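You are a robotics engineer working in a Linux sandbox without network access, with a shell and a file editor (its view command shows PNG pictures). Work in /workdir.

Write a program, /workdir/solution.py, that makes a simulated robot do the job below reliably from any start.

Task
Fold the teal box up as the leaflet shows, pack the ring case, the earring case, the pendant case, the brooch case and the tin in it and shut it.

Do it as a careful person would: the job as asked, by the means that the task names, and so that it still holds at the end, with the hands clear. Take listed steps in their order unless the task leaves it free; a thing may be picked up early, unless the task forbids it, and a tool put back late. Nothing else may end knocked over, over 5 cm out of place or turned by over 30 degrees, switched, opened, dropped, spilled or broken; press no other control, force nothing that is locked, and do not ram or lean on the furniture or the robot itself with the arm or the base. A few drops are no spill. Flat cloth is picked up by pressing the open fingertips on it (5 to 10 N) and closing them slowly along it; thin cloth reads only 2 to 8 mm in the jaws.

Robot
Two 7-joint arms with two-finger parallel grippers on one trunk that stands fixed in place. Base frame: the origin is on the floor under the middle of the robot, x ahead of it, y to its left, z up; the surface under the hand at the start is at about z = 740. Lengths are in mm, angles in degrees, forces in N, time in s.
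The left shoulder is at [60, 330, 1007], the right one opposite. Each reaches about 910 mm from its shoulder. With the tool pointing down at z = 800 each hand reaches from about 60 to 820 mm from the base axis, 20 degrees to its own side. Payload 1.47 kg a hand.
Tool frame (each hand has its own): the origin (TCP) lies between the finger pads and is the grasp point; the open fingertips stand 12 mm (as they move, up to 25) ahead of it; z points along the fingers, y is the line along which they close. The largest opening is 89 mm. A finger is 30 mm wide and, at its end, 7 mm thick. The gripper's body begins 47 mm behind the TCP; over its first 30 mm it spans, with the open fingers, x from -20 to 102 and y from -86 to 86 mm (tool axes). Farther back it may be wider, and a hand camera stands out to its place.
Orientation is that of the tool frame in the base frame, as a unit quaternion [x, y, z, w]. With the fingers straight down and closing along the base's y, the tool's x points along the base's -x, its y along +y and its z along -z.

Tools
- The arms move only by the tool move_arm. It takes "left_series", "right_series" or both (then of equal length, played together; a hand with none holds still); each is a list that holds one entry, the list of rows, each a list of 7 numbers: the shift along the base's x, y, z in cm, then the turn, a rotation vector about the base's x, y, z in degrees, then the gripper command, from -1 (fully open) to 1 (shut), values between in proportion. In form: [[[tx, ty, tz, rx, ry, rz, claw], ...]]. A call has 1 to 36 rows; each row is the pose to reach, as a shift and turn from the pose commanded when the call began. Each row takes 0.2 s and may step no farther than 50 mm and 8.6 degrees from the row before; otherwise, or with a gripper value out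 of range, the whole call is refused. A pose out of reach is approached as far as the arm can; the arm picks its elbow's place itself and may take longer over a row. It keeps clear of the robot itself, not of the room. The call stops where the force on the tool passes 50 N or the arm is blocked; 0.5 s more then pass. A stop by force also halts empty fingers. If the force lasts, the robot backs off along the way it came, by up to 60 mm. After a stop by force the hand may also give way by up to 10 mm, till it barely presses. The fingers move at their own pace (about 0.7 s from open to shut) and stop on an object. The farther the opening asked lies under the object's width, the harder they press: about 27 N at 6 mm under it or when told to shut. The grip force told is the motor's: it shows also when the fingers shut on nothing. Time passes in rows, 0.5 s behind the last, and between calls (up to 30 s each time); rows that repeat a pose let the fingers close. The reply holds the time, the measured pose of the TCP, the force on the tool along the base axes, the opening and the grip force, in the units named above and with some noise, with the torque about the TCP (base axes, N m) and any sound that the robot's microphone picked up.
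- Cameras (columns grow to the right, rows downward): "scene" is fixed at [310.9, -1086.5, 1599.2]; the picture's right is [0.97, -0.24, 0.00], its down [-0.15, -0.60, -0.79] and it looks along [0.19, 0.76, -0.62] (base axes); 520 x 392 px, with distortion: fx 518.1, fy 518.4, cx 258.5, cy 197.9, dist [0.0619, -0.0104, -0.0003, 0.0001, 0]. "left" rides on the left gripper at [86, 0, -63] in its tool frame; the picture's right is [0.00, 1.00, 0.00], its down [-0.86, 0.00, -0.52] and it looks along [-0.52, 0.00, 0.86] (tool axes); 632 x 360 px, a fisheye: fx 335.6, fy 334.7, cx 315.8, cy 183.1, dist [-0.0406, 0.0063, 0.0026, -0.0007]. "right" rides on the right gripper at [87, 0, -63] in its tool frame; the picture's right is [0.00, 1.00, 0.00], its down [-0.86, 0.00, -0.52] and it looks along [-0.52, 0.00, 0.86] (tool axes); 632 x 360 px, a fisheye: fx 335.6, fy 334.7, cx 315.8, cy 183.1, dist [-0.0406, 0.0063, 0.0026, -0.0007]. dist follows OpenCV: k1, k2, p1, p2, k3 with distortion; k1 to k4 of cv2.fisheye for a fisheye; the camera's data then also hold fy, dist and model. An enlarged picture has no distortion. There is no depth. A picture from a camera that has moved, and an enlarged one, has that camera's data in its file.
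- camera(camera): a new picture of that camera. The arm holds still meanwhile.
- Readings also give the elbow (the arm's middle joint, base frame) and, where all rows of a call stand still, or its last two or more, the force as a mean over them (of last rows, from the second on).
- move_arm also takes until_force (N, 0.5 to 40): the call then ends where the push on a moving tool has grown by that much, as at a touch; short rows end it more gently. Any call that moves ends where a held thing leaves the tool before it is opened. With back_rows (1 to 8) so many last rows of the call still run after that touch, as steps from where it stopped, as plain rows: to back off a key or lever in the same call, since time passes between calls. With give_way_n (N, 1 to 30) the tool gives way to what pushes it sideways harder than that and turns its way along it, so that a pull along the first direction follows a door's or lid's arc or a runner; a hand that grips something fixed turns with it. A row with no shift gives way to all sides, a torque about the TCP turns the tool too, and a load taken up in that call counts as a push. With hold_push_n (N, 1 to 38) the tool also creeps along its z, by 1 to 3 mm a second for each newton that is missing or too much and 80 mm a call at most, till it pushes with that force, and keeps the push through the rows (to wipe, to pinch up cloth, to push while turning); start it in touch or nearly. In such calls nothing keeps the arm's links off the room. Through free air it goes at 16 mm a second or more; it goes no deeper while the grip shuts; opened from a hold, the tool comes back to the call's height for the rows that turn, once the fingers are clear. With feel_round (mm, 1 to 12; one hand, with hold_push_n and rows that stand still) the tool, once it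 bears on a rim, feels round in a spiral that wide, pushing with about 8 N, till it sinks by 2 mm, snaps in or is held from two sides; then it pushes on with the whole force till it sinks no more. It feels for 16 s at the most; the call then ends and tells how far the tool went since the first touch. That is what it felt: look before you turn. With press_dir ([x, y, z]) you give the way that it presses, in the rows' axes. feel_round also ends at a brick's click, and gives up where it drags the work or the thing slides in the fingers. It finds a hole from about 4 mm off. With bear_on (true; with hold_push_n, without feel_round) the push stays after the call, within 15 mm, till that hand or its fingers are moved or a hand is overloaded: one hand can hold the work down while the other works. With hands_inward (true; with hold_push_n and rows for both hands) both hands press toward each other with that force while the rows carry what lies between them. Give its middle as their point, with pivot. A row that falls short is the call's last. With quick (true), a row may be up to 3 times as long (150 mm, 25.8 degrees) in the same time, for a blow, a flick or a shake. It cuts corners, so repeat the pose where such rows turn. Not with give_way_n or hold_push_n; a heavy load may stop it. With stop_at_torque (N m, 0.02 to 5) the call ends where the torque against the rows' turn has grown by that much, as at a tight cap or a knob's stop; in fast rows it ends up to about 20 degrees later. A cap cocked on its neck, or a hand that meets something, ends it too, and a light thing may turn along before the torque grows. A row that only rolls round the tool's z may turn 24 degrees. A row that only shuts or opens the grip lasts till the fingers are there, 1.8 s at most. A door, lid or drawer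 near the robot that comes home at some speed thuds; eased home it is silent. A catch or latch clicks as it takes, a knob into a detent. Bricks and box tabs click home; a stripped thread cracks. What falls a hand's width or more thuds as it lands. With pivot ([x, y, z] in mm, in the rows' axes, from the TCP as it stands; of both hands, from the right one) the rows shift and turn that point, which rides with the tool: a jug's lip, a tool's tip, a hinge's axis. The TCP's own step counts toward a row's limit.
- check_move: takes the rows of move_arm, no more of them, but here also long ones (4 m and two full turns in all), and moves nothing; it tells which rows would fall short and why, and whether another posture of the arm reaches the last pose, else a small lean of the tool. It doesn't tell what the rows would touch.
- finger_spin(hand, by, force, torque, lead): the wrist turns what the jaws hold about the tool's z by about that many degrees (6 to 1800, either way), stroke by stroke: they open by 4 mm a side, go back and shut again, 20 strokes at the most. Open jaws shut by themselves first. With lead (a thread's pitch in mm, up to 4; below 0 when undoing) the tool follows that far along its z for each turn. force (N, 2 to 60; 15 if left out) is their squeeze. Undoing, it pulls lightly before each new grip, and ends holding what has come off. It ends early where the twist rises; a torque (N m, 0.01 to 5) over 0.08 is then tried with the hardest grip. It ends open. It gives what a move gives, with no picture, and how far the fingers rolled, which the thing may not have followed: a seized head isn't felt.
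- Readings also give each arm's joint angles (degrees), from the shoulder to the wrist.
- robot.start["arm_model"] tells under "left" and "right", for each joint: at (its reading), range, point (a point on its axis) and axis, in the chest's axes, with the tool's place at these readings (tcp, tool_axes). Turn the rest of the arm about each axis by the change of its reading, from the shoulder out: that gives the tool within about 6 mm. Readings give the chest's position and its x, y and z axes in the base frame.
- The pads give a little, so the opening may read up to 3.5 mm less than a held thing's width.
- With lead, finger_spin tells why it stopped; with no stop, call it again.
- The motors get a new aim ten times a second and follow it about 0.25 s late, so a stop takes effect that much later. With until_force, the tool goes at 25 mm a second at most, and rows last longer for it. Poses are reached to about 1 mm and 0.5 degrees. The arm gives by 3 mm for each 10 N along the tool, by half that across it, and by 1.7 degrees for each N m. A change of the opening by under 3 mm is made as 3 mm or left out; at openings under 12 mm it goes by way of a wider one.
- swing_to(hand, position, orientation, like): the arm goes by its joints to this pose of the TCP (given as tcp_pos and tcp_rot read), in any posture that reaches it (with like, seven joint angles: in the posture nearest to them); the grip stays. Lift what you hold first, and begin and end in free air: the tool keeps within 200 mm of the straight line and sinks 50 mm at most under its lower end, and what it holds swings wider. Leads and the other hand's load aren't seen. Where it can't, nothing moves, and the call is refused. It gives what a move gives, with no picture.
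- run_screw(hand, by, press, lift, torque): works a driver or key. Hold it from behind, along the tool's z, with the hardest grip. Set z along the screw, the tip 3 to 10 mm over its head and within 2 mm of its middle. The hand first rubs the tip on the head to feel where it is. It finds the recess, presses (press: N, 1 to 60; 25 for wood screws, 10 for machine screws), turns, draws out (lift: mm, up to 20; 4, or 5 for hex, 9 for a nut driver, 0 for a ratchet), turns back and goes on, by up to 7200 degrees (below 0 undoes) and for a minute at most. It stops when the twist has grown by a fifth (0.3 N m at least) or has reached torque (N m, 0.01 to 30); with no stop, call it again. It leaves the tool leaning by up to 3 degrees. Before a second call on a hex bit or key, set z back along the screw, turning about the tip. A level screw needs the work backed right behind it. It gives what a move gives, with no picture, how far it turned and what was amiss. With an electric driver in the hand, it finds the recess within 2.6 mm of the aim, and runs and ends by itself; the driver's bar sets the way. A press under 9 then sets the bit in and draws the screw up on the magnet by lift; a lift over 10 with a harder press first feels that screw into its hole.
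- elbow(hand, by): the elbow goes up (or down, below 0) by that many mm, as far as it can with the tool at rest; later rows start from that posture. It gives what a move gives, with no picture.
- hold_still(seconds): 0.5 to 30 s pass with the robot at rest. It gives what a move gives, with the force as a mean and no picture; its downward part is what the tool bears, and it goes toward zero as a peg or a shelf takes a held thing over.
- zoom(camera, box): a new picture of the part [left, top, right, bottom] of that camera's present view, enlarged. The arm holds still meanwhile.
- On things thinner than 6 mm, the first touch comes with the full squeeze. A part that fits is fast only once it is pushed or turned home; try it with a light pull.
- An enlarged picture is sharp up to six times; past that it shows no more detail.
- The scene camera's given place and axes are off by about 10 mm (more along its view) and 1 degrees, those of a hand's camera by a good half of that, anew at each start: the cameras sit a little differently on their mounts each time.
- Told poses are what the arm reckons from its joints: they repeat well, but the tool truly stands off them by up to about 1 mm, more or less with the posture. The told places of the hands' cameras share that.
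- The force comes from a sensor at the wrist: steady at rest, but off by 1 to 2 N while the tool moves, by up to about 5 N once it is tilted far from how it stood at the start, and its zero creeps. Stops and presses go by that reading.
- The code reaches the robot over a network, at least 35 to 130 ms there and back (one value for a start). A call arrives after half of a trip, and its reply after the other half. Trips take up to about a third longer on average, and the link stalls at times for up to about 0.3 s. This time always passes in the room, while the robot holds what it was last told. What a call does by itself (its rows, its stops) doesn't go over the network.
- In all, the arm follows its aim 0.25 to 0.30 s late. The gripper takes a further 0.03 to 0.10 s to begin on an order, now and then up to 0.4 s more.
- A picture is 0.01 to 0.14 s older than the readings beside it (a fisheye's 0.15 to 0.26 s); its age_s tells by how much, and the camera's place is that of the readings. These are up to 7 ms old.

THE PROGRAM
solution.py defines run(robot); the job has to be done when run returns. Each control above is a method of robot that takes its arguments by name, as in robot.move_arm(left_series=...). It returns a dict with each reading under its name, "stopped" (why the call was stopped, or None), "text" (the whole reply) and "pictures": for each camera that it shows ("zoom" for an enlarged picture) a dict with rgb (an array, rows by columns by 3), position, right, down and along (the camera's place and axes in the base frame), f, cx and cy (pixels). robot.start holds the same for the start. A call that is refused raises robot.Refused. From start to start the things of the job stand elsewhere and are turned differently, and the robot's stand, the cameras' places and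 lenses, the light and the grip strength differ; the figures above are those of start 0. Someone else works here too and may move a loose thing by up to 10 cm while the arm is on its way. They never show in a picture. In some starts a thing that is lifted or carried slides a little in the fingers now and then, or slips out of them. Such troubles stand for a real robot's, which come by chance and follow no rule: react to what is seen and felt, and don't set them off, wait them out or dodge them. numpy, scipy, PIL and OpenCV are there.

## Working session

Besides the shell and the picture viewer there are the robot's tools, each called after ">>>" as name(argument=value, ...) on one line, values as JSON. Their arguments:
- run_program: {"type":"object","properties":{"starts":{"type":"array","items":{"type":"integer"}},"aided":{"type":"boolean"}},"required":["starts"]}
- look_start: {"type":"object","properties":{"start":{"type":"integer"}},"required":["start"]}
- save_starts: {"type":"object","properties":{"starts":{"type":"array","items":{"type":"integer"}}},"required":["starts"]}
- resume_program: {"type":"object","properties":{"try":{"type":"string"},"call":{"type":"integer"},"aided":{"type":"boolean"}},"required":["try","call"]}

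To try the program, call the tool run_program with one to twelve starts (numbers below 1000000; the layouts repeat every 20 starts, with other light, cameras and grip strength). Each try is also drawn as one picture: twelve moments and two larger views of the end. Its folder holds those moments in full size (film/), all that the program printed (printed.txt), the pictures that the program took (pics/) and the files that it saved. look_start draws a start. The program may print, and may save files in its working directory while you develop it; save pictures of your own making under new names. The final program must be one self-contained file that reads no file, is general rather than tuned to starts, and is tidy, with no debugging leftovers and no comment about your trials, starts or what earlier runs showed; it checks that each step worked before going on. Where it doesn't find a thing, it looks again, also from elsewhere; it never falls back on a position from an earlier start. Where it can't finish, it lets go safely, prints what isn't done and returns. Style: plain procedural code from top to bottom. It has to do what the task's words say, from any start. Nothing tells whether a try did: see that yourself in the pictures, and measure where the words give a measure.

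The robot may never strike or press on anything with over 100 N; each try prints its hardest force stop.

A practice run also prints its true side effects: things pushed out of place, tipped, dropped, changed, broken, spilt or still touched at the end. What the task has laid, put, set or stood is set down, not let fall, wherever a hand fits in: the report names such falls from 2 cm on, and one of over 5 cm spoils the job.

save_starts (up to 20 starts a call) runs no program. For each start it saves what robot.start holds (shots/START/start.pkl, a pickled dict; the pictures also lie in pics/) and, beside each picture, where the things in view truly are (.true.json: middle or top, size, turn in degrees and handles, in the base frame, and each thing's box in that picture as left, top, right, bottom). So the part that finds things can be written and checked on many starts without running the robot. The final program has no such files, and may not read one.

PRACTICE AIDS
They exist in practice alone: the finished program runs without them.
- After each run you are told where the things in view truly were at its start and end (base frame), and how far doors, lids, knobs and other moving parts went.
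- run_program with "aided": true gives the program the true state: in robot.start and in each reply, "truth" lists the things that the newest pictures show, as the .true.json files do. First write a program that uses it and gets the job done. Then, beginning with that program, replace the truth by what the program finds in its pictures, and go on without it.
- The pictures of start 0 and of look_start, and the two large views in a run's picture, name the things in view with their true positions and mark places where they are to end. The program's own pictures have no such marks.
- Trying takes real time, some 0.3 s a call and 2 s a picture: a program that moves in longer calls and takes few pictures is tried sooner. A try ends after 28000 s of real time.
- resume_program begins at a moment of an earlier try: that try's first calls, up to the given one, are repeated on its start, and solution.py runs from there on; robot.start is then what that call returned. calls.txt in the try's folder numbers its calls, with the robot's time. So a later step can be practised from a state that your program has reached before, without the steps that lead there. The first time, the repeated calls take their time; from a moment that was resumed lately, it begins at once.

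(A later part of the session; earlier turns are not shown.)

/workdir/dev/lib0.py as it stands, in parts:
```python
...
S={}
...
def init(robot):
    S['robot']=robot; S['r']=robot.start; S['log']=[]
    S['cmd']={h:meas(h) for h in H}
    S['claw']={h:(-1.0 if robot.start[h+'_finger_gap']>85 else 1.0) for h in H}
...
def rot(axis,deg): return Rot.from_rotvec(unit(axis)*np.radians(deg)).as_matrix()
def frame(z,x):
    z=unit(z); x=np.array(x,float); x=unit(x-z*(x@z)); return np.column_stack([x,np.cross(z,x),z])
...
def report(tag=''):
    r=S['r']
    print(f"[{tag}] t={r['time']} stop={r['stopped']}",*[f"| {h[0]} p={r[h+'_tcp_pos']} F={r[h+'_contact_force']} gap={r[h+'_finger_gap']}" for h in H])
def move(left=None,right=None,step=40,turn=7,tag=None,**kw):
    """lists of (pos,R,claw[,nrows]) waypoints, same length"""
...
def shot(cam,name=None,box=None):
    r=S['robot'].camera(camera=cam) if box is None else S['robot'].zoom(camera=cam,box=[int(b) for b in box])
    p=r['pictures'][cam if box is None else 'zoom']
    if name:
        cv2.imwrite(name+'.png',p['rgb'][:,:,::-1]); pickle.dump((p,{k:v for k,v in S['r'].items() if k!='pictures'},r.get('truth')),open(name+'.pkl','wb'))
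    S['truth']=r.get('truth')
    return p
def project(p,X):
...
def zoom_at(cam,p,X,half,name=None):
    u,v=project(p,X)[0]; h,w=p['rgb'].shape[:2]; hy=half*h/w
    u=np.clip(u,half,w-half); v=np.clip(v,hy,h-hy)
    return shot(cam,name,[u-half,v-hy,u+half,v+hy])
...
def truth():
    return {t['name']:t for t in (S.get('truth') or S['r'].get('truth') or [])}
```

>>> run_program(starts=[0])

```text
start 0: the program ran to its end; ended at 46 s after 37 calls; force stops 0; side effects: none; picture: runs/004_start0/film.png
truly, at the start (base frame, mm): teal box middle [536.0, 15.0, 741.0], turned 177.0 degrees; ring case middle [496.0, 320.0, 756.0], turned 15.0 degrees; teal box inside top [536.0, 14.0, 743.0], turned 177.0 degrees; earring case middle [749.0, 296.0, 753.0], turned 25.0 degrees; pendant case middle [498.0, 411.0, 753.0], turned 91.0 degrees; brooch case middle [573.0, -449.0, 754.0], turned -118.0 degrees; tin middle [664.0, -342.0, 752.0], turned 113.0 degrees; teal box inner wall middle [544.0, 190.0, 741.0], turned to -0.0 degrees (shut 90.0, open 0.0); teal box wall top middle [542.0, 158.0, 741.0], turned to -0.0 degrees (shut 90.0, open 0.0); teal box right front ear middle [410.0, 129.0, 741.0], turned to -0.0 degrees (shut 90.0, open 0.0); teal box front wall middle [541.0, 126.0, 741.0], turned to -0.0 degrees (shut 90.0, open 0.0); teal box right lid wing middle [407.0, -199.0, 741.0], turned to 0.0 degrees (shut 90.0, open 0.0); teal box right back ear middle [401.0, -86.0, 741.0], turned to 0.0 degrees (shut 90.0, open 0.0); teal box lid middle [526.0, -201.0, 741.0], turned to 0.0 degrees (shut 90.0, open 0.0); teal box back wall middle [531.0, -95.0, 741.0], turned to -0.0 degrees (shut 90.0, open 0.0); teal box left front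 ear middle [671.0, 117.0, 741.0], turned to -0.0 degrees (shut 90.0, open 0.0)
truly, at the end (base frame, mm): teal box middle [536.0, 15.0, 741.0], turned 177.0 degrees; ring case middle [496.0, 320.0, 756.0], turned 15.0 degrees; teal box inside top [536.0, 14.0, 743.0], turned 177.0 degrees; earring case middle [749.0, 296.0, 753.0], turned 25.0 degrees; pendant case middle [498.0, 411.0, 753.0], turned 91.0 degrees; brooch case middle [573.0, -449.0, 754.0], turned -118.0 degrees; tin middle [664.0, -342.0, 752.0], turned 113.0 degrees; teal box right front ear middle [410.0, 129.0, 741.0], turned to -0.0 degrees (shut 90.0, open 0.0); teal box front wall middle [541.0, 126.0, 741.0], turned to -0.0 degrees (shut 90.0, open 0.0); teal box wall top middle [542.0, 158.0, 741.0], turned to -0.0 degrees (shut 90.0, open 0.0); teal box inner wall middle [544.0, 190.0, 741.0], turned to -0.0 degrees (shut 90.0, open 0.0); teal box right side middle [405.0, 21.0, 741.0], turned to 0.0 degrees (shut 90.0, open 0.0); teal box right back ear middle [401.0, -86.0, 741.0], turned to 0.0 degrees (shut 90.0, open 0.0); teal box back wall middle [531.0, -95.0, 741.0], turned to -0.0 degrees (shut 90.0, open 0.0); teal box right lid wing middle [407.0, -199.0, 741.0], turned to 0.0 degrees (shut 90.0, open 0.0); teal box left front ear middle [671.0, 117.0, 741.0], turned to -0.0 degrees (shut 90.0, open 0.0)
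truly, parts that move: teal box inner wall turns from 90 (shut) to 0 (open) degrees: -0 at the start, -0 to -0 on the way, -0 at the end; teal box wall top turns from 90 (shut) to 0 (open) degrees: -0 at the start, -0 to -0 on the way, -0 at the end; teal box right front ear turns from 90 (shut) to 0 (open) degrees: -0 at the start, -0 to -0 on the way, -0 at the end; teal box front wall turns from 90 (shut) to 0 (open) degrees: -0 at the start, -0 to -0 on the way, -0 at the end; teal box right lid wing turns from 90 (shut) to 0 (open) degrees: 0 at the start, 0 to 0 on the way, 0 at the end; teal box right back ear turns from 90 (shut) to 0 (open) degrees: 0 at the start, 0 to 0 on the way, 0 at the end; teal box lid turns from 90 (shut) to 0 (open) degrees: 0 at the start, 0 to 0 on the way, 0 at the end; teal box back wall turns from 90 (shut) to 0 (open) degrees: -0 at the start, -0 to -0 on the way, -0 at the end
 [0.01, -0.03, 0.0]
right_finger_gap: 88.9
right_grasp_force: 0.0
right_joint angles: [73.7, -33.3, -53.3, 121.0, -26.2, 81.3, -150.4]
right_elbow: [62.9, -470.9, 1268.9]
left joints allow a turn about the tool's z of: [50.0, -350.0]
right joints allow a turn about the tool's z of: [350.0, -60.0]
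the left forearm leant on something, up to 16 N
chest position: [0.3, -0.4, 1007.0]
chest axes: [[1.0, 0.0, -0.0001], [0.0, 1.0, 0.0003], [0.0001, -0.0003, 1.0]]
stops so far: 1
stopped in row 4 (left hand): the arm was blocked (forearm on something outside); the commanded pose is now the measured one dict_keys([])
[v0] t=3.8 stop=None | l p=[495.7, 100.5, 848.8] F=[0.3, 0.1, 0.4] gap=88.9 | r p=[448.6, -288.6, 1040.3] F=[0.1, 0.0, 0.1] gap=88.9
[v1] t=5.9 stop=None | l p=[625.2, 100.3, 848.1] F=[-0.3, 0.1, -0.5] gap=88.9 | r p=[448.6, -288.8, 1040.3] F=[0.0, 0.0, 0.1] gap=88.9
[v2] t=11.9 stop=None | l p=[520.0, 265.7, 939.2] F=[0.2, 0.3, -0.2] gap=88.9 | r p=[495.7, -58.5, 850.5] F=[0.3, 1.3, 2.0] gap=88.9
[v3] t=14.0 stop=None | l p=[520.1, 265.5, 939.2] F=[0.1, 0.2, -0.2] gap=88.9 | r p=[623.9, -60.6, 849.8] F=[0.5, 1.2, 2.2] gap=88.9
[v4] t=17.0 stop=None | l p=[520.2, 266.1, 939.2] F=[0.2, 0.3, -0.5] gap=88.9 | r p=[483.4, -230.2, 849.1] F=[0.4, 1.4, 1.9] gap=88.9
[v5] t=18.5 stop=None | l p=[520.1, 265.9, 939.2] F=[0.1, 0.2, -0.4] gap=88.9 | r p=[614.1, -230.3, 850.1] F=[0.6, 1.6, 2.1] gap=88.9
[v6] t=20.9 stop=None | l p=[520.1, 265.9, 939.2] F=[-0.1, 0.2, -0.3] gap=88.9 | r p=[547.0, -49.9, 1026.2] F=[0.4, 1.6, 2.3] gap=88.9
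every row is in reach
[side] t=29.3 stop=None | l p=[450.9, 130.7, 950.2] F=[0.0, 0.2, 0.1] gap=88.9 | r p=[448.0, -21.4, 980.0] F=[1.1, 1.5, 1.5] gap=88.9
[a-1] t=32.2 stop=None | l p=[449.8, 129.8, 950.1] F=[0.1, 0.1, 0.0] gap=88.9 | r p=[448.2, -21.1, 979.7] F=[0.9, 1.4, 1.4] gap=88.9
[a0] t=34.8 stop=None | l p=[449.9, 129.9, 950.2] F=[0.1, 0.1, 0.0] gap=44.3 | r p=[448.1, -21.1, 979.7] F=[0.9, 1.5, 1.4] gap=88.9
[a1] t=37.4 stop=None | l p=[449.9, 129.9, 950.2] F=[0.1, 0.2, 0.1] gap=0.0 | r p=[448.1, -21.1, 979.7] F=[0.8, 1.5, 1.5] gap=88.9
[b-1] t=40.8 stop=None | l p=[450.1, 130.1, 949.9] F=[0.0, 0.0, 0.2] gap=88.6 | r p=[448.1, -21.7, 979.8] F=[0.7, 1.7, 1.6] gap=88.9
[b0] t=43.4 stop=None | l p=[450.0, 130.1, 949.6] F=[0.1, 0.0, 0.1] gap=44.6 | r p=[448.0, -21.2, 979.8] F=[0.9, 1.7, 1.4] gap=88.9
[b1] t=46.1 stop=None | l p=[450.0, 130.1, 949.6] F=[0.0, 0.1, 0.2] gap=0.0 | r p=[448.0, -21.2, 979.8] F=[0.9, 1.6, 1.6] gap=88.9
```

View /workdir/runs/004_start0/film.png

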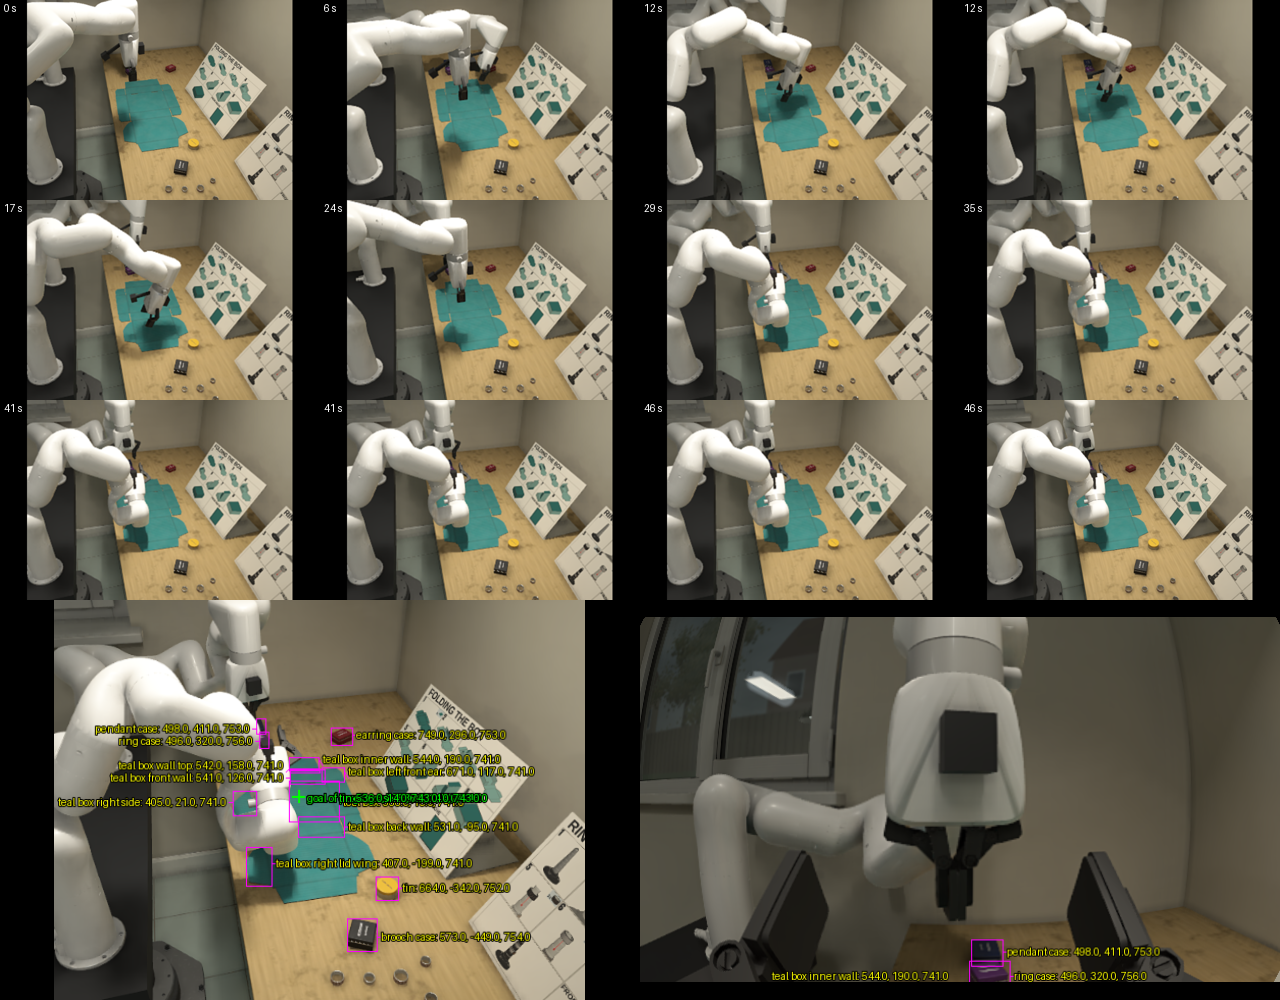

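```bash
cd /workdir/runs/004_start0; sed -n 18,45p printed.txt; head -20 calls.txt; ls film; python3 -c "
import cv2;print(cv2.imread('film/00_0s.png').shape)"
```

```text
chest position: [0.2, -0.1, 1007.0]
chest axes: [[1.0, -0.0002, 0.0], [0.0002, 1.0, 0.0], [0.0, 0.0, 1.0]]
[a] t=1.6 stop=stopped in row 4 (left hand): the arm was blocked (forearm on something outside); the commanded pose is now the measured one | l p=[451.9, 339.9, 998.5] F=[0.0, 0.1, -0.1] gap=88.9 | r p=[448.6, -290.1, 1039.7] F=[-0.1, -0.1, 0.0] gap=88.9
time: 1.6
left_tcp_pos: [451.9, 339.9, 998.5]
left_tcp_rot: [-0.001, 1.0, 0.0, 0.001]
left_contact_force: [0.0, 0.1, -0.1]
left_moment: [-0.01, 0.0, 0.0]
left_finger_gap: 88.9
left_grasp_force: 0.0
left_joint angles: [74.4, -40.3, -60.2, 126.1, -34.9, 79.0, -151.1]
left_elbow: [58.0, 505.9, 1247.0]
right_tcp_pos: [448.6, -290.1, 1039.7]
right_tcp_rot: [0.0, 1.0, 0.002, -0.001]
right_contact_force: [-0.1, -0.1, 0.0]
right_moment: [0.01, -0.03, 0.0]
right_finger_gap: 88.9
right_grasp_force: 0.0
right_joint angles: [73.7, -33.3, -53.3, 121.0, -26.2, 81.3, -150.4]
right_elbow: [62.9, -470.9, 1268.9]
left joints allow a turn about the tool's z of: [50.0, -350.0]
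right joints allow a turn about the tool's z of: [350.0, -60.0]
the left forearm leant on something, up to 16 N
chest position: [0.3, -0.4, 1007.0]
chest axes: [[1.0, 0.0, -0.0001], [0.0, 1.0, 0.0003], [0.0001, -0.0003, 1.0]]
stops so far: 1
stopped in row 4 (left hand): the arm was blocked (forearm on something outside); the commanded pose is now the measured one dict_keys([])
[v0] t=3.8 stop=None | l p=[495.7, 100.5, 848.8] F=[0.3, 0.1, 0.4] gap=88.9 | r p=[448.6, -288.6, 1040.3] F=[0.1, 0.0, 0.1] gap=88.9
1 1.6 s move_arm
2 3.8 s move_arm
3 3.9 s camera
4 5.9 s move_arm
5 6.0 s camera
6 8.8 s move_arm
7 11.9 s move_arm
8 12.0 s camera
9 14.0 s move_arm
10 14.1 s camera
11 17.0 s move_arm
12 17.1 s camera
13 18.5 s move_arm
14 18.6 s camera
15 20.9 s move_arm
16 21.0 s camera
17 23.8 s move_arm
18 23.9 s check_move
19 29.3 s move_arm
20 32.2 s move_arm
00_0s.png
01_6s.png
02_12s.png
03_12s.png
04_17s.png
05_24s.png
06_29s.png
07_35s.png
08_41s.png
09_41s.png
10_46s.png
11_46s.png
(400, 640, 3)
```

```bash
cd /workdir; cat > dev/rect.py <<'E'
import sys,pickle,cv2,numpy as np
exec(open('/workdir/dev/lib0.py').read())
def ortho(p,O,U,V,ur,vr,res):
    u=np.arange(ur[0],ur[1],res);v=np.arange(vr[1],vr[0],-res);uu,vv=np.meshgrid(u,v)
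    X=np.array(O)+uu.reshape(-1,1)*np.array(U)+vv.reshape(-1,1)*np.array(V)
    q=project(p,X).reshape(*uu.shape,2).astype(np.float32)
    return cv2.remap(np.ascontiguousarray(p['rgb'][:,:,::-1]),q[...,0],q[...,1],cv2.INTER_CUBIC)
def grid(im,ur,vr,res,st=10,lab=20):
    im=im.copy();o=im.copy()
    for u in range(int(np.ceil(ur[0]/st))*st,int(ur[1]),st):
        x=int((u-ur[0])/res);cv2.line(o,(x,0),(x,9999),(0,255,255) if u%lab==0 else (0,160,160),1)
    for v in range(int(np.ceil(vr[0]/st))*st,int(vr[1]),st):
        y=int((vr[1]-v)/res);cv2.line(o,(0,y),(9999,y),(0,255,255) if v%lab==0 else (0,160,160),1)
    im=cv2.addWeighted(im,.8,o,.2,0)
    for u in range(int(np.ceil(ur[0]/lab))*lab,int(ur[1]),lab): cv2.putText(im,str(u),(int((u-ur[0])/res)-8,10),0,.35,(0,0,255),1)
    for v in range(int(np.ceil(vr[0]/lab))*lab,int(vr[1]),lab): cv2.putText(im,str(v),(0,int((vr[1]-v)/res)+4),0,.35,(0,0,255),1)
    return im
def gam(im,g=.55): return (255*(im/255.)**g).astype(np.uint8)
E
python3 - <<'E'
exec(open('/workdir/dev/rect.py').read())
ims=[]
for n in ['a-1','a1','b-1','b0','b1']:
    p,r,_=pickle.load(open(f'/workdir/runs/004_start0/g{n}.pkl','rb'))
    ur,vr=(-140,110) if n[0]=='a' else (-90,90),(-40,180)
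    ims.append(grid(gam(ortho(p,r['left_tcp_pos'],[1,0,0],[0,0,1],ur,vr,.5)),ur,vr,.5))
a=np.hstack(ims[:2]);b=np.hstack(ims[2:]);a=np.pad(a,((0,0),(0,b.shape[1]-a.shape[1]),(0,0)))
cv2.imwrite('/workdir/v/grip.png',np.vstack([a,b]))
E
```

```text
(no output)
```

View /workdir/v/grip.png

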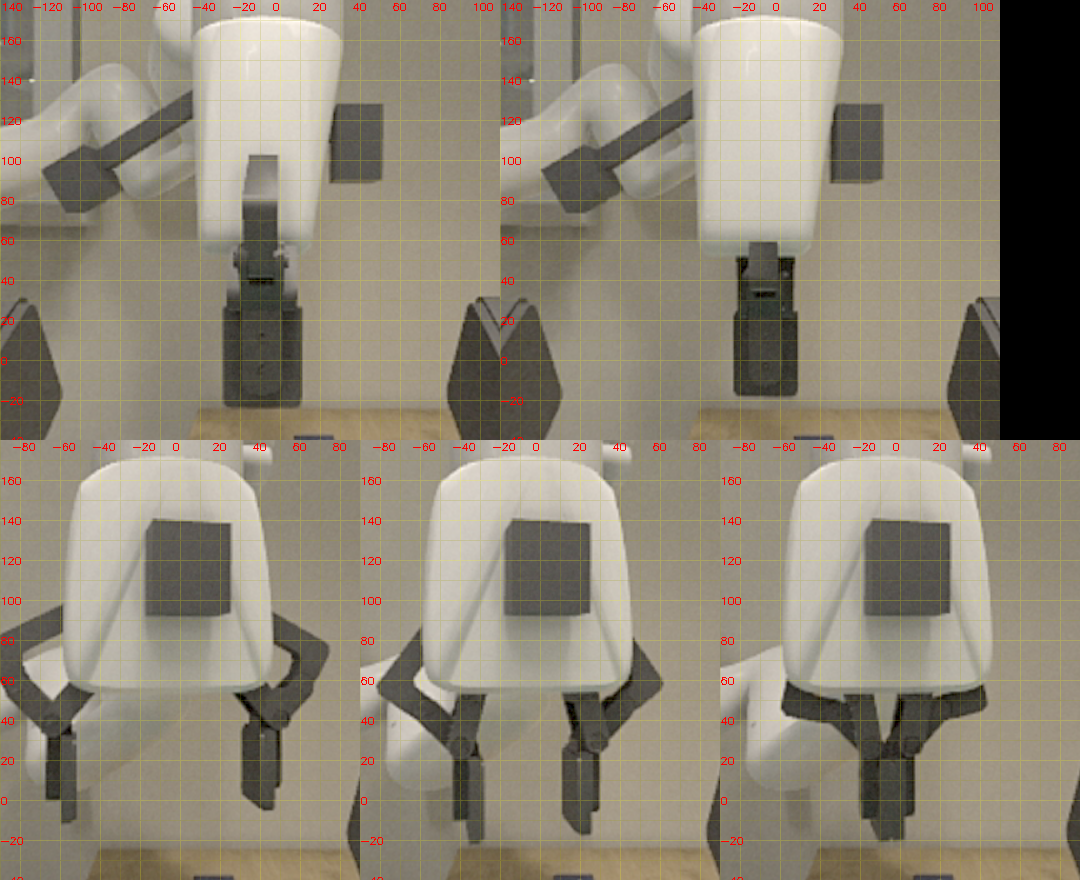

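```bash
cd /workdir; python3 - <<'E'
exec(open('/workdir/dev/rect.py').read())
ims=[]
for n in ['a1','b-1','b0','b1']:
    p,r,_=pickle.load(open(f'/workdir/runs/004_start0/z{n}.pkl','rb'))
    ur,vr=(-40,30) if n in('a1','b1') else (-80,0) if n=='b-1' else (-60,10),(-30,70)
    ims.append(grid(gam(ortho(p,r['left_tcp_pos'],[1,0,0],[0,0,1],ur,vr,.2),.4),ur,vr,.2,10,10))
cv2.imwrite('/workdir/v/grip.png',np.hstack(ims))
a=np.radians(-2.5);U=np.array([np.cos(a),np.sin(a),0]);V=np.array([-np.sin(a),np.cos(a),0])
p,r,_=pickle.load(open(f'/workdir/runs/004_start0/top6.pkl','rb'))
ur,vr=(-360,220),(-180,180)
cv2.imwrite('/workdir/v/blank.png',grid(ortho(p,[536,15,743],V,-U,ur,vr,.4),ur,vr,.4,20,20))
E
```

```text
(no output)
```

View /workdir/v/grip.png

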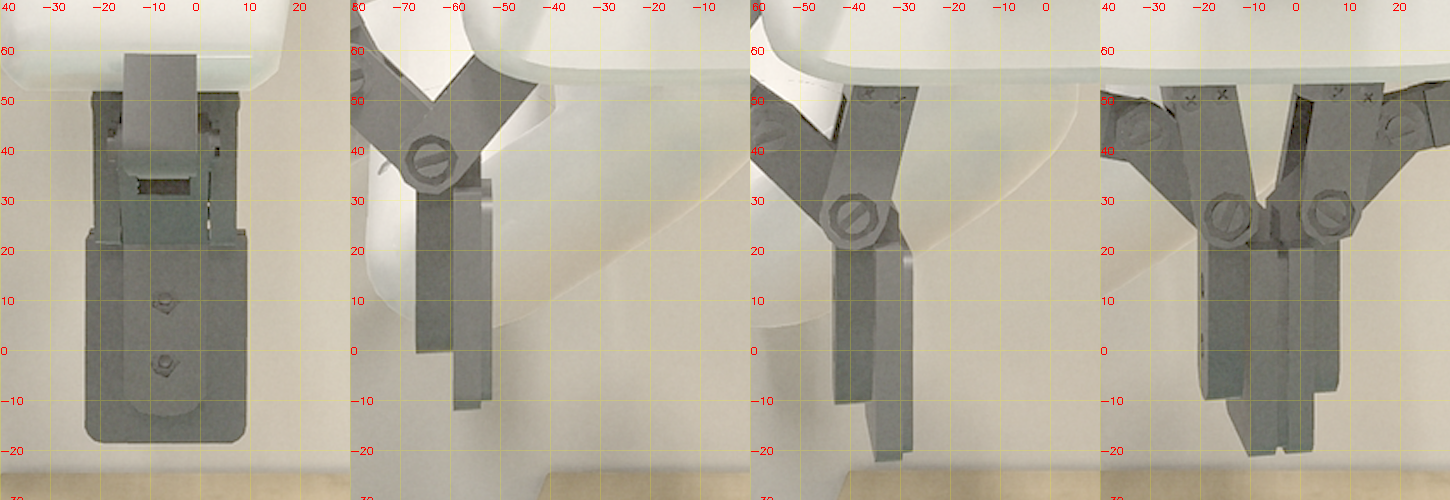

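View /workdir/v/blank.png

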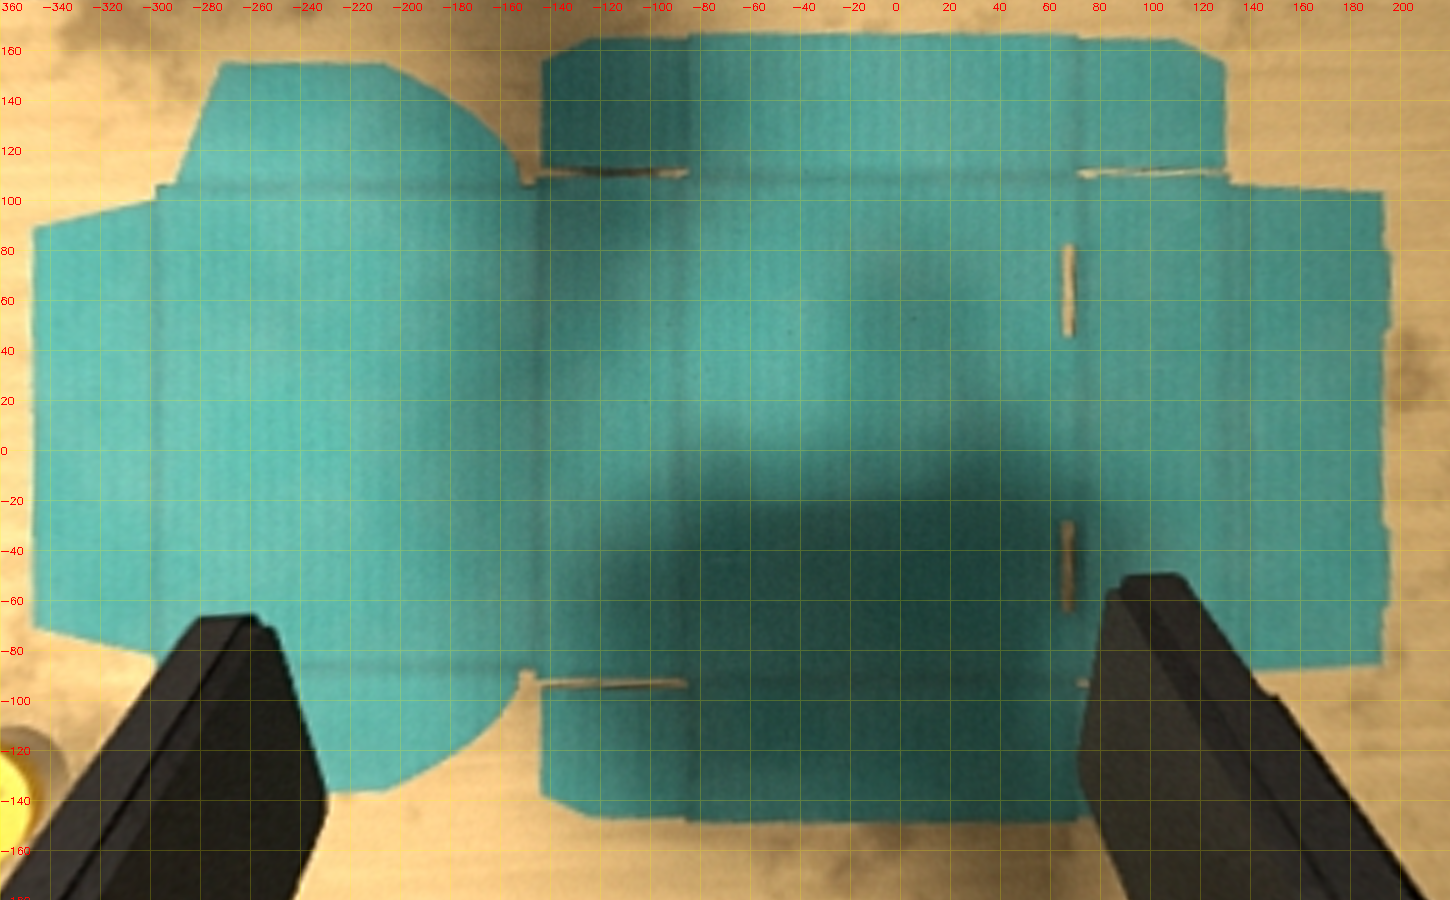

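```bash
cd /workdir
python3 - <<'E'
import pickle,numpy as np
from scipy.spatial.transform import Rotation as Rot
np.set_printoptions(precision=1,suppress=True)
for s in (0,1):
  d=pickle.load(open(f'/workdir/shots/{s}/start.pkl','rb'))
  for h in ('left','right'):
    m=d['arm_model'][h]
    P=np.array(m['point']);A=np.array(m['axis']);t=np.array(m['tcp']);T=np.array(m['tool_axes']).T
    for i in range(7):
        R=Rot.from_rotvec(A[i]/np.linalg.norm(A[i])*np.radians(-m['at'][i])).as_matrix()
        P[i+1:]=(P[i+1:]-P[i])@R.T+P[i];A[i+1:]=A[i+1:]@R.T;t=R@(t-P[i])+P[i];T=R@T
    print(h,P.round(1).tolist(),A.round(2).tolist(),t,T.round(2).tolist())
# table corners
exec(open('/workdir/dev/lib0.py').read())
def ray(p,u,v,z=740):
    d=p['along']+p['right']*(u-p['cx'])/p['f']+p['down']*(v-p['cy'])/p['f'];return p['position']+d*(z-p['position'][2])/d[2]
p=pickle.load(open('/workdir/shots/0/start.pkl','rb'))['pictures']['scene']
for uv in [(150,100),(335,90),(193,390),(312,175),(386,270)]: print(ray(p,*uv))
E
```

```text
left [[60.0, 330.0, 0.0], [60.0, 330.0, 0.0], [60.0, 330.0, 293.0], [112.5, 330.0, 293.0], [35.0, 330.0, 635.6], [35.0, 330.0, 635.6], [-41.0, 329.9, 732.6]] [[0.0, 0.0, -1.0], [0.0, 1.0, 0.0], [0.0, 0.0, -1.0], [0.0, 1.0, 0.0], [0.0, 0.0, -1.0], [0.0, 1.0, 0.0], [0.0, 0.0, -1.0]] [-41.  330.  882.4] [[-1.0, -0.0, -0.0], [0.0, -1.0, -0.0], [-0.0, -0.0, 1.0]]
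right [[60.0, -330.0, 0.0], [60.0, -330.0, 0.0], [60.0, -330.0, 293.0], [112.5, -329.9, 293.0], [35.1, -330.0, 635.4], [35.1, -330.0, 635.4], [-41.0, -330.0, 732.4]] [[0.0, 0.0, 1.0], [-0.0, 1.0, 0.0], [0.0, 0.0, 1.0], [-0.0, 1.0, -0.0], [0.0, 0.0, 1.0], [-0.0, 1.0, -0.0], [0.0, 0.0, 1.0]] [ -41.  -330.   882.2] [[-1.0, 0.0, 0.0], [-0.0, -1.0, 0.0], [0.0, 0.0, 1.0]]
left [[60.0, 330.0, 0.0], [60.0, 330.0, 0.0], [60.0, 330.0, 293.0], [112.5, 330.0, 293.0], [35.1, 330.0, 635.5], [35.1, 330.0, 635.5], [-40.9, 330.1, 732.5]] [[0.0, 0.0, -1.0], [-0.0, 1.0, 0.0], [-0.0, 0.0, -1.0], [-0.0, 1.0, -0.0], [0.0, -0.0, -1.0], [0.0, 1.0, -0.0], [-0.0, -0.0, -1.0]] [-40.9 330.1 882.3] [[-1.0, 0.0, 0.0], [-0.0, -1.0, 0.0], [0.0, 0.0, 1.0]]
right [[60.0, -330.0, 0.0], [60.0, -330.0, 0.0], [60.0, -330.0, 293.0], [112.5, -330.0, 293.0], [35.0, -330.0, 635.5], [35.0, -330.0, 635.5], [-41.0, -330.1, 732.5]] [[0.0, 0.0, 1.0], [-0.0, 1.0, 0.0], [-0.0, -0.0, 1.0], [-0.0, 1.0, -0.0], [0.0, 0.0, 1.0], [-0.0, 1.0, -0.0], [-0.0, -0.0, 1.0]] [ -41.1 -330.1  882.3] [[-1.0, 0.0, -0.0], [-0.0, -1.0, -0.0], [-0.0, -0.0, 1.0]]
[343.7 623.8 740. ]
[1009.8  537.3  740. ]
[ 324.3 -543.   740. ]
[753.9  46.7 740. ]
[ 797.1 -350.2  740. ]
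```

```bash
cd /workdir; cat > dev/lib1.py <<'E'
JP=np.array([[0,0,0],[0,0,0],[0,0,293],[52.5,0,293],[-25,0,635.5],[-25,0,635.5],[-101,0,732.5],[-101,0,882.3]],float)
JR=np.array([[-175,175],[-116,118],[-175,175],[-3,181],[-175,175],[-95,178],[-175,175]],float)
SG={'left':1,'right':-1}
def fk(h,q):
    R=np.eye(3); p=np.array([60,330.*SG[h],1007]); P=[];A=[];Rs=[]
    for i in range(7):
        a=np.array([0,1.,0]) if i%2 else np.array([0,0,-1.*SG[h]])
        P.append(p);A.append(R@a); R=R@rot(a,q[i]); Rs.append(R); p=p+R@(JP[i+1]-JP[i])
    return p,R@np.diag([-1.,-1,1]),np.array(P),np.array(A),Rs
def ik(h,pos,R,q0,j3=None,it=80):
    q=np.array(q0,float)
    for _ in range(it):
        p,Rq,P,A,_r=fk(h,q)
        e=np.r_[pos-p,300*Rot.from_matrix(R@Rq.T).as_rotvec()]
        J=np.vstack([np.cross(A,p-P).T,300*A.T])
        if j3 is not None:
            J=np.vstack([J,[0,0,100,0,0,0,0]]); e=np.r_[e,100*np.radians(j3-q[2])]
        if np.abs(e).max()<.05: break
        d=np.degrees(J.T@np.linalg.solve(J@J.T+25*np.eye(len(e)),e))
        q=np.clip(q+d*min(1,20/np.abs(d).max()),JR[:,0],JR[:,1])
    return q,np.abs(e[:6]).max()
def posture(h,pos,R,j3=0):
    best=None
    d=np.array(pos)-R[:,2]*200-[60,330*SG[h],0]
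    for j7 in (-140,-50,50,140):
        q,e=ik(h,np.array(pos,float),R,[-SG[h]*np.degrees(np.arctan2(d[1],d[0])),0,j3,120,0,65,j7],j3)
        c=e+max(0,abs(q[6])-150)*.01+abs(q[4])*.001
        if best is None or c<best[0]: best=(c,q,e)
    return best[1],best[2]
def swing(h,pos,R,j3=0,tag=None):
    q,e=posture(h,pos,R,j3)
    S['r']=S['robot'].swing_to(hand=h,position=[float(x) for x in pos],orientation=[float(x) for x in Rot.from_matrix(R).as_quat()],like=[float(x) for x in q])
    S['cmd'][h]=(np.array(pos,float),R)
    if tag: report(tag); print('   want',q.round(0),round(e,1),'got',S['r'][h+'_joint angles'],S['r'][h+'_elbow'])
Z=np.array([0,0,1.])
def setbox():
    T=truth(); b=T['teal box']
    a=np.radians(b['yaw']-180)
    ws=[t for n,t in T.items() if n in('teal box lid','teal box inner wall','teal box lid flap') and abs(t['now'])<1]
    if ws:
        w=max(ws,key=lambda t:np.linalg.norm(np.subtract(t['centre'],b['centre']))); d=np.subtract(w['centre'],b['centre'])*(1 if 'inner' in w['name'] else -1)
        a=np.arctan2(-d[0],d[1])
    S['O']=np.array([*b['centre'][:2],740.]); S['U']=np.array([np.cos(a),np.sin(a),0]); S['V']=np.array([-np.sin(a),np.cos(a),0])
def B(u,v,z): return S['O']+u*S['U']+v*S['V']+z*Z
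def D(u,v,z): return u*S['U']+v*S['V']+z*Z
def loc(X,d=False):
    X=np.array(X)-(0 if d else S['O']); return np.array([X@S['U'],X@S['V'],X[2]])
def angles(tag='',cam='scene',name=None):
    shot(cam,name); T=truth()
    print('  ANG',tag,{n[9:]:t['now'] for n,t in T.items() if 'now' in t and abs(t['now'])>.4},T.get('teal box',{}).get('centre'),T.get('teal box',{}).get('yaw'),'tilt',T.get('teal box',{}).get('tilt'))
def rep(h,tag=''):
    r=S['r']; print(f"[{tag}] t={r['time']} {h[0]} tcp={loc(r[h+'_tcp_pos']).round(1)} F={loc(r[h+'_contact_force'],1).round(1)} gap={r[h+'_finger_gap']}",r['stopped'] or '')
def snap(name,X=None,half=75):
    zoom_at('scene',S['robot'].start['pictures']['scene'] if 'scene' in S['robot'].start.get('pictures',{}) else S.setdefault('sc',None) or S.__setitem__('sc',shot('scene')) or S['sc'],B(0,0,30) if X is None else X,half,name)
    T=truth()
    print('  ANG',name,{n[9:]:t['now'] for n,t in T.items() if 'now' in t and abs(t['now'])>.4},T.get('teal box',{}).get('centre'),T.get('teal box',{}).get('yaw'),'tilt',T.get('teal box',{}).get('tilt'))
E
cat > dev/e2.py <<'E'
def run(robot):
    init(robot); setbox()
    RL=frame(D(0,-.35,-1),D(-1,.6,0))
    swing('left',B(0,150,200),RL,0,'L')
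    th=np.radians(10)
    # right: open, pad of the outer finger on the near side's edge
    z=D(np.sin(th),0,-np.cos(th)); RR=frame(z,D(0,-1,0))
    swing('right',B(-120,-60,200),RR,0,'R')
    move(left=[(B(20,70,60),RL,1),(B(20,70,32),RL,1)],right=[(B(-125,-40,80),RR,-1),(B(-125,-40,30),RR,-1)])
    move(left=(B(20,70,15),RL,1),until_force=3); rep('left','touch')
    move(left=[(None,None,1,4)],hold_push_n=12,bear_on=True); rep('left','bear'); print(S['r']['text'])
    y=D(np.cos(th),0,np.sin(th))
    off=-44.5*y+12*z   # pad corner from tcp
    move(right=(B(-166,-40,10)-off,RR,-1)); rep('right')
    move(right=(B(-166,-40,-6)-off,RR,-1,8),until_force=2); rep('right','table')
    move(right=[(None,None,-1,2)]); rep('right','table')
    p=S['cmd']['right'][0]; F=S['r']['right_contact_force'][2]
    p=p+Z*(0.3*F+.2)
    move(right=[(p,None,-1,2)]); rep('right','free'); print(loc(p+off))
    move(right=(p+D(12,0,0),RR,-1,10),until_force=2); rep('right','edge')
    move(right=[(None,None,-1,2)]); rep('right','edge'); rep('left')
    c=loc(S['cmd']['right'][0]+off); print('corner',c)
    snap('s0',B(-100,0,30),50)
    F=-loc(S['r']['right_contact_force'],1)[0]
    u0=c[0]-F*.15+.9
    for a in (0,2,4,8,12,16,20,25,30,40,50,60,70,80,90):
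        r=58
        ar=np.radians(a)
        cc=B(u0+r*(1-np.cos(ar))+(min(a,30)/30)*1.5,-40,c[2]+r*np.sin(ar)-a/90*15)
        move(right=[(cc-off,RR,-1,2),(None,None,-1,2)]); rep('right',f'a{a}')
        if a in(8,20,40,60,90): snap(f's{a}',B(-100,0,30),50)
    move(right=(S['cmd']['right'][0]+D(-45,0,0),RR,-1,6)); snap('rel',B(-100,0,30),50)
    robot.hold_still(seconds=5); snap('rel2',B(-100,0,30),50)
E
cat > dev/m.py <<'E'
import sys,glob,cv2,numpy as np,os
run=sorted(glob.glob('/workdir/runs/*'))[-1] if sys.argv[1]=='.' else glob.glob(f'/workdir/runs/{sys.argv[1]}*')[0]
cols=int(sys.argv[2]); sc=float(sys.argv[3])
fs=[]
for a in sys.argv[4:]: fs+=sorted(glob.glob(f'{run}/{a}.png'),key=os.path.getmtime if not a.startswith(('pics','film')) else None)
ims=[]
for f in fs:
    im=cv2.imread(f); im=cv2.resize(im,None,fx=sc,fy=sc,interpolation=cv2.INTER_AREA); im=(255*(im/255.)**.75).astype(np.uint8)
    cv2.putText(im,os.path.basename(f)[:-4],(3,14),0,.5,(0,0,255),1); ims.append(im)
h=max(i.shape[0] for i in ims);w=max(i.shape[1] for i in ims)
ims=[np.pad(i,((0,h-i.shape[0]),(0,w-i.shape[1]),(0,0))) for i in ims]
while len(ims)%cols: ims.append(ims[0]*0)
cv2.imwrite('/workdir/v/m.png',np.vstack([np.hstack(ims[i:i+cols]) for i in range(0,len(ims),cols)])); print(run,len(fs))
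E
cat dev/lib0.py dev/lib1.py dev/e2.py > solution.py
```

```text
(no output)
```

>>> run_program(starts=[0], aided=true)

```text
start 0: the program ran to its end; ended at 55 s after 36 calls; force stops 0; side effects: order box is still touched; picture: runs/005_start0/film.png
truly, at the start (base frame, mm): teal box middle [536.0, 15.0, 741.0], turned 177.0 degrees; ring case middle [496.0, 320.0, 756.0], turned 15.0 degrees; teal box inside top [536.0, 14.0, 743.0], turned 177.0 degrees; earring case middle [749.0, 296.0, 753.0], turned 25.0 degrees; pendant case middle [498.0, 411.0, 753.0], turned 91.0 degrees; brooch case middle [573.0, -449.0, 754.0], turned -118.0 degrees; tin middle [664.0, -342.0, 752.0], turned 113.0 degrees; teal box inner wall middle [544.0, 190.0, 741.0], turned to -0.0 degrees (shut 90.0, open 0.0); teal box wall top middle [542.0, 158.0, 741.0], turned to -0.0 degrees (shut 90.0, open 0.0); teal box right front ear middle [410.0, 129.0, 741.0], turned to -0.0 degrees (shut 90.0, open 0.0); teal box front wall middle [541.0, 126.0, 741.0], turned to -0.0 degrees (shut 90.0, open 0.0); teal box right lid wing middle [407.0, -199.0, 741.0], turned to 0.0 degrees (shut 90.0, open 0.0); teal box right back ear middle [401.0, -86.0, 741.0], turned to 0.0 degrees (shut 90.0, open 0.0); teal box lid middle [526.0, -201.0, 741.0], turned to 0.0 degrees (shut 90.0, open 0.0); teal box back wall middle [531.0, -95.0, 741.0], turned to -0.0 degrees (shut 90.0, open 0.0); teal box left front ear middle [671.0, 117.0, 741.0], turned to -0.0 degrees (shut 90.0, open 0.0)
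truly, at the end (base frame, mm): teal box middle [537.0, 15.0, 741.0], turned 177.0 degrees; ring case middle [496.0, 320.0, 756.0], turned 15.0 degrees; teal box inside top [537.0, 13.0, 743.0], turned 177.0 degrees; earring case middle [749.0, 296.0, 753.0], turned 25.0 degrees; pendant case middle [498.0, 411.0, 753.0], turned 91.0 degrees; brooch case middle [573.0, -449.0, 754.0], turned -118.0 degrees; tin middle [664.0, -342.0, 752.0], turned 113.0 degrees; teal box front wall middle [542.0, 126.0, 741.0], turned to 0.0 degrees (shut 90.0, open 0.0); teal box right side middle [406.0, 21.0, 742.0], turned to 0.0 degrees (shut 90.0, open 0.0); teal box wall top middle [543.0, 158.0, 741.0], turned to -0.0 degrees (shut 90.0, open 0.0); teal box right back ear middle [401.0, -87.0, 742.0], turned to -0.0 degrees (shut 90.0, open 0.0); teal box inner wall middle [545.0, 190.0, 741.0], turned to -0.0 degrees (shut 90.0, open 0.0); teal box left front ear middle [672.0, 116.0, 742.0], turned to 0.0 degrees (shut 90.0, open 0.0); teal box left side middle [667.0, 9.0, 742.0], turned to 0.0 degrees (shut 90.0, open 0.0); teal box back wall middle [532.0, -96.0, 741.0], turned to -0.0 degrees (shut 90.0, open 0.0); teal box right front ear middle [411.0, 128.0, 742.0], turned to 0.0 degrees (shut 90.0, open 0.0)
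truly, parts that move: teal box inner wall turns from 90 (shut) to 0 (open) degrees: -0 at the start, -0 to -0 on the way, -0 at the end; teal box wall top turns from 90 (shut) to 0 (open) degrees: -0 at the start, -0 to -0 on the way, -0 at the end; teal box right front ear turns from 90 (shut) to 0 (open) degrees: -0 at the start, -0 to -0 on the way, 0 at the end; teal box front wall turns from 90 (shut) to 0 (open) degrees: -0 at the start, -0 to -0 on the way, 0 at the end; teal box right lid wing turns from 90 (shut) to 0 (open) degrees: 0 at the start, 0 to 0 on the way, 0 at the end; teal box right back ear turns from 90 (shut) to 0 (open) degrees: 0 at the start, 0 to 0 on the way, -0 at the end; teal box lid turns from 90 (shut) to 0 (open) degrees: 0 at the start, 0 to 0 on the way, 0 at the end; teal box back wall turns from 90 (shut) to 0 (open) degrees: -0 at the start, -0 to -0 on the way, -0 at the end
left joints allow a turn about the tool's z of: [360.0, -40.0]
chest position: [-0.1, -0.1, 1007.0]
chest axes: [[1.0, 0.0, 0.0003], [0.0, 1.0, 0.0], [-0.0003, 0.0, 1.0]]
[] t=18.2 r tcp=[-124.4  -40.    28.8] F=[-0.3 -0.4 -0.7] gap=88.9 
[table] t=20.1 r tcp=[-125.2  -39.8   20.1] F=[-0.2 -0.5 -0.7] gap=88.9 stopped in row 7 (right hand): the force on the tool changed by as much as was asked; the commanded pose now lies on the row's line, as far along as the tool got
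[table] t=21.1 r tcp=[-125.1  -39.8   20.2] F=[-0.4 -0.5 -0.7] gap=88.9 
[free] t=22.1 r tcp=[-125.1  -39.8   20.2] F=[-0.2 -0.5 -0.6] gap=88.9 
[-166.93199984  -39.83233559    0.54496306]
[edge] t=23.8 r tcp=[-120.3  -39.4   20.3] F=[-0.3 -0.5 -0.8] gap=88.9 stopped in row 6 (right hand): the force on the tool changed by as much as was asked; the commanded pose now lies on the row's line, as far along as the tool got
[edge] t=24.9 r tcp=[-120.3  -39.3   20.4] F=[-0.2 -0.4 -0.9] gap=88.9 
[] t=24.9 l tcp=[21.3 68.5 28.9] F=[-3.4  3.2 11. ] gap=0.0 
corner [-162.04649197  -39.40594045    0.75496306]
  ANG s0 {} [536.0, 15.0, 741.0] 177.0 tilt 0
[a0] t=26.4 r tcp=[-119.9  -40.8   20.6] F=[-0.2 -0.6 -0.6] gap=88.9 
[a2] t=27.8 r tcp=[-120.1  -40.9   21.8] F=[-0.3 -0.5 -1. ] gap=88.9 
[a4] t=29.2 r tcp=[-119.5  -40.4   23.3] F=[-0.2 -0.6 -0.8] gap=88.9 
[a8] t=30.6 r tcp=[-118.7  -40.5   26.9] F=[-0.1 -0.4 -1.1] gap=88.9 
  ANG s8 {} [536.0, 15.0, 741.0] 177.0 tilt 0
[a12] t=32.2 r tcp=[-118.2  -40.    30.2] F=[-0.1 -0.6 -1.1] gap=88.9 
[a16] t=33.6 r tcp=[-116.7  -40.2   33.6] F=[-0.2 -0.5 -1.1] gap=88.9 
[a20] t=35.0 r tcp=[-115.7  -39.8   36.9] F=[-0.2 -0.5 -1. ] gap=88.9 
  ANG s20 {} [536.0, 15.0, 741.0] 177.0 tilt 0
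[a25] t=36.5 r tcp=[-112.9  -40.6   40.3] F=[-0.1 -0.5 -0.9] gap=88.9 
[a30] t=38.0 r tcp=[-110.5  -40.4   44.3] F=[ 0.  -0.5 -1.1] gap=88.9 
[a40] t=39.4 r tcp=[-104.8  -40.3   50.5] F=[-0.3 -0.4 -0.9] gap=88.9 
  ANG s40 {} [537.0, 15.0, 741.0] 177.0 tilt 0
[a50] t=40.9 r tcp=[-98.1 -40.7  56.2] F=[-0.2 -0.4 -0.8] gap=88.9 
[a60] t=42.4 r tcp=[-89.3 -40.3  60.9] F=[-0.3 -0.4 -1. ] gap=88.9 
  ANG s60 {} [537.0, 15.0, 741.0] 177.0 tilt 0
[a70] t=43.9 r tcp=[-79.8 -40.5  63. ] F=[-0.3 -0.4 -0.9] gap=88.9 
[a80] t=45.3 r tcp=[-70.1 -40.3  63.8] F=[-0.2 -0.4 -0.8] gap=88.9 
[a90] t=46.9 r tcp=[-59.7 -40.8  63.5] F=[-0.2 -0.6 -0.9] gap=88.9 
  ANG s90 {} [537.0, 15.0, 741.0] 177.0 tilt 0
  ANG rel {} [537.0, 15.0, 741.0] 177.0 tilt 0
  ANG rel2 {} [537.0, 15.0, 741.0] 177.0 tilt 0
```

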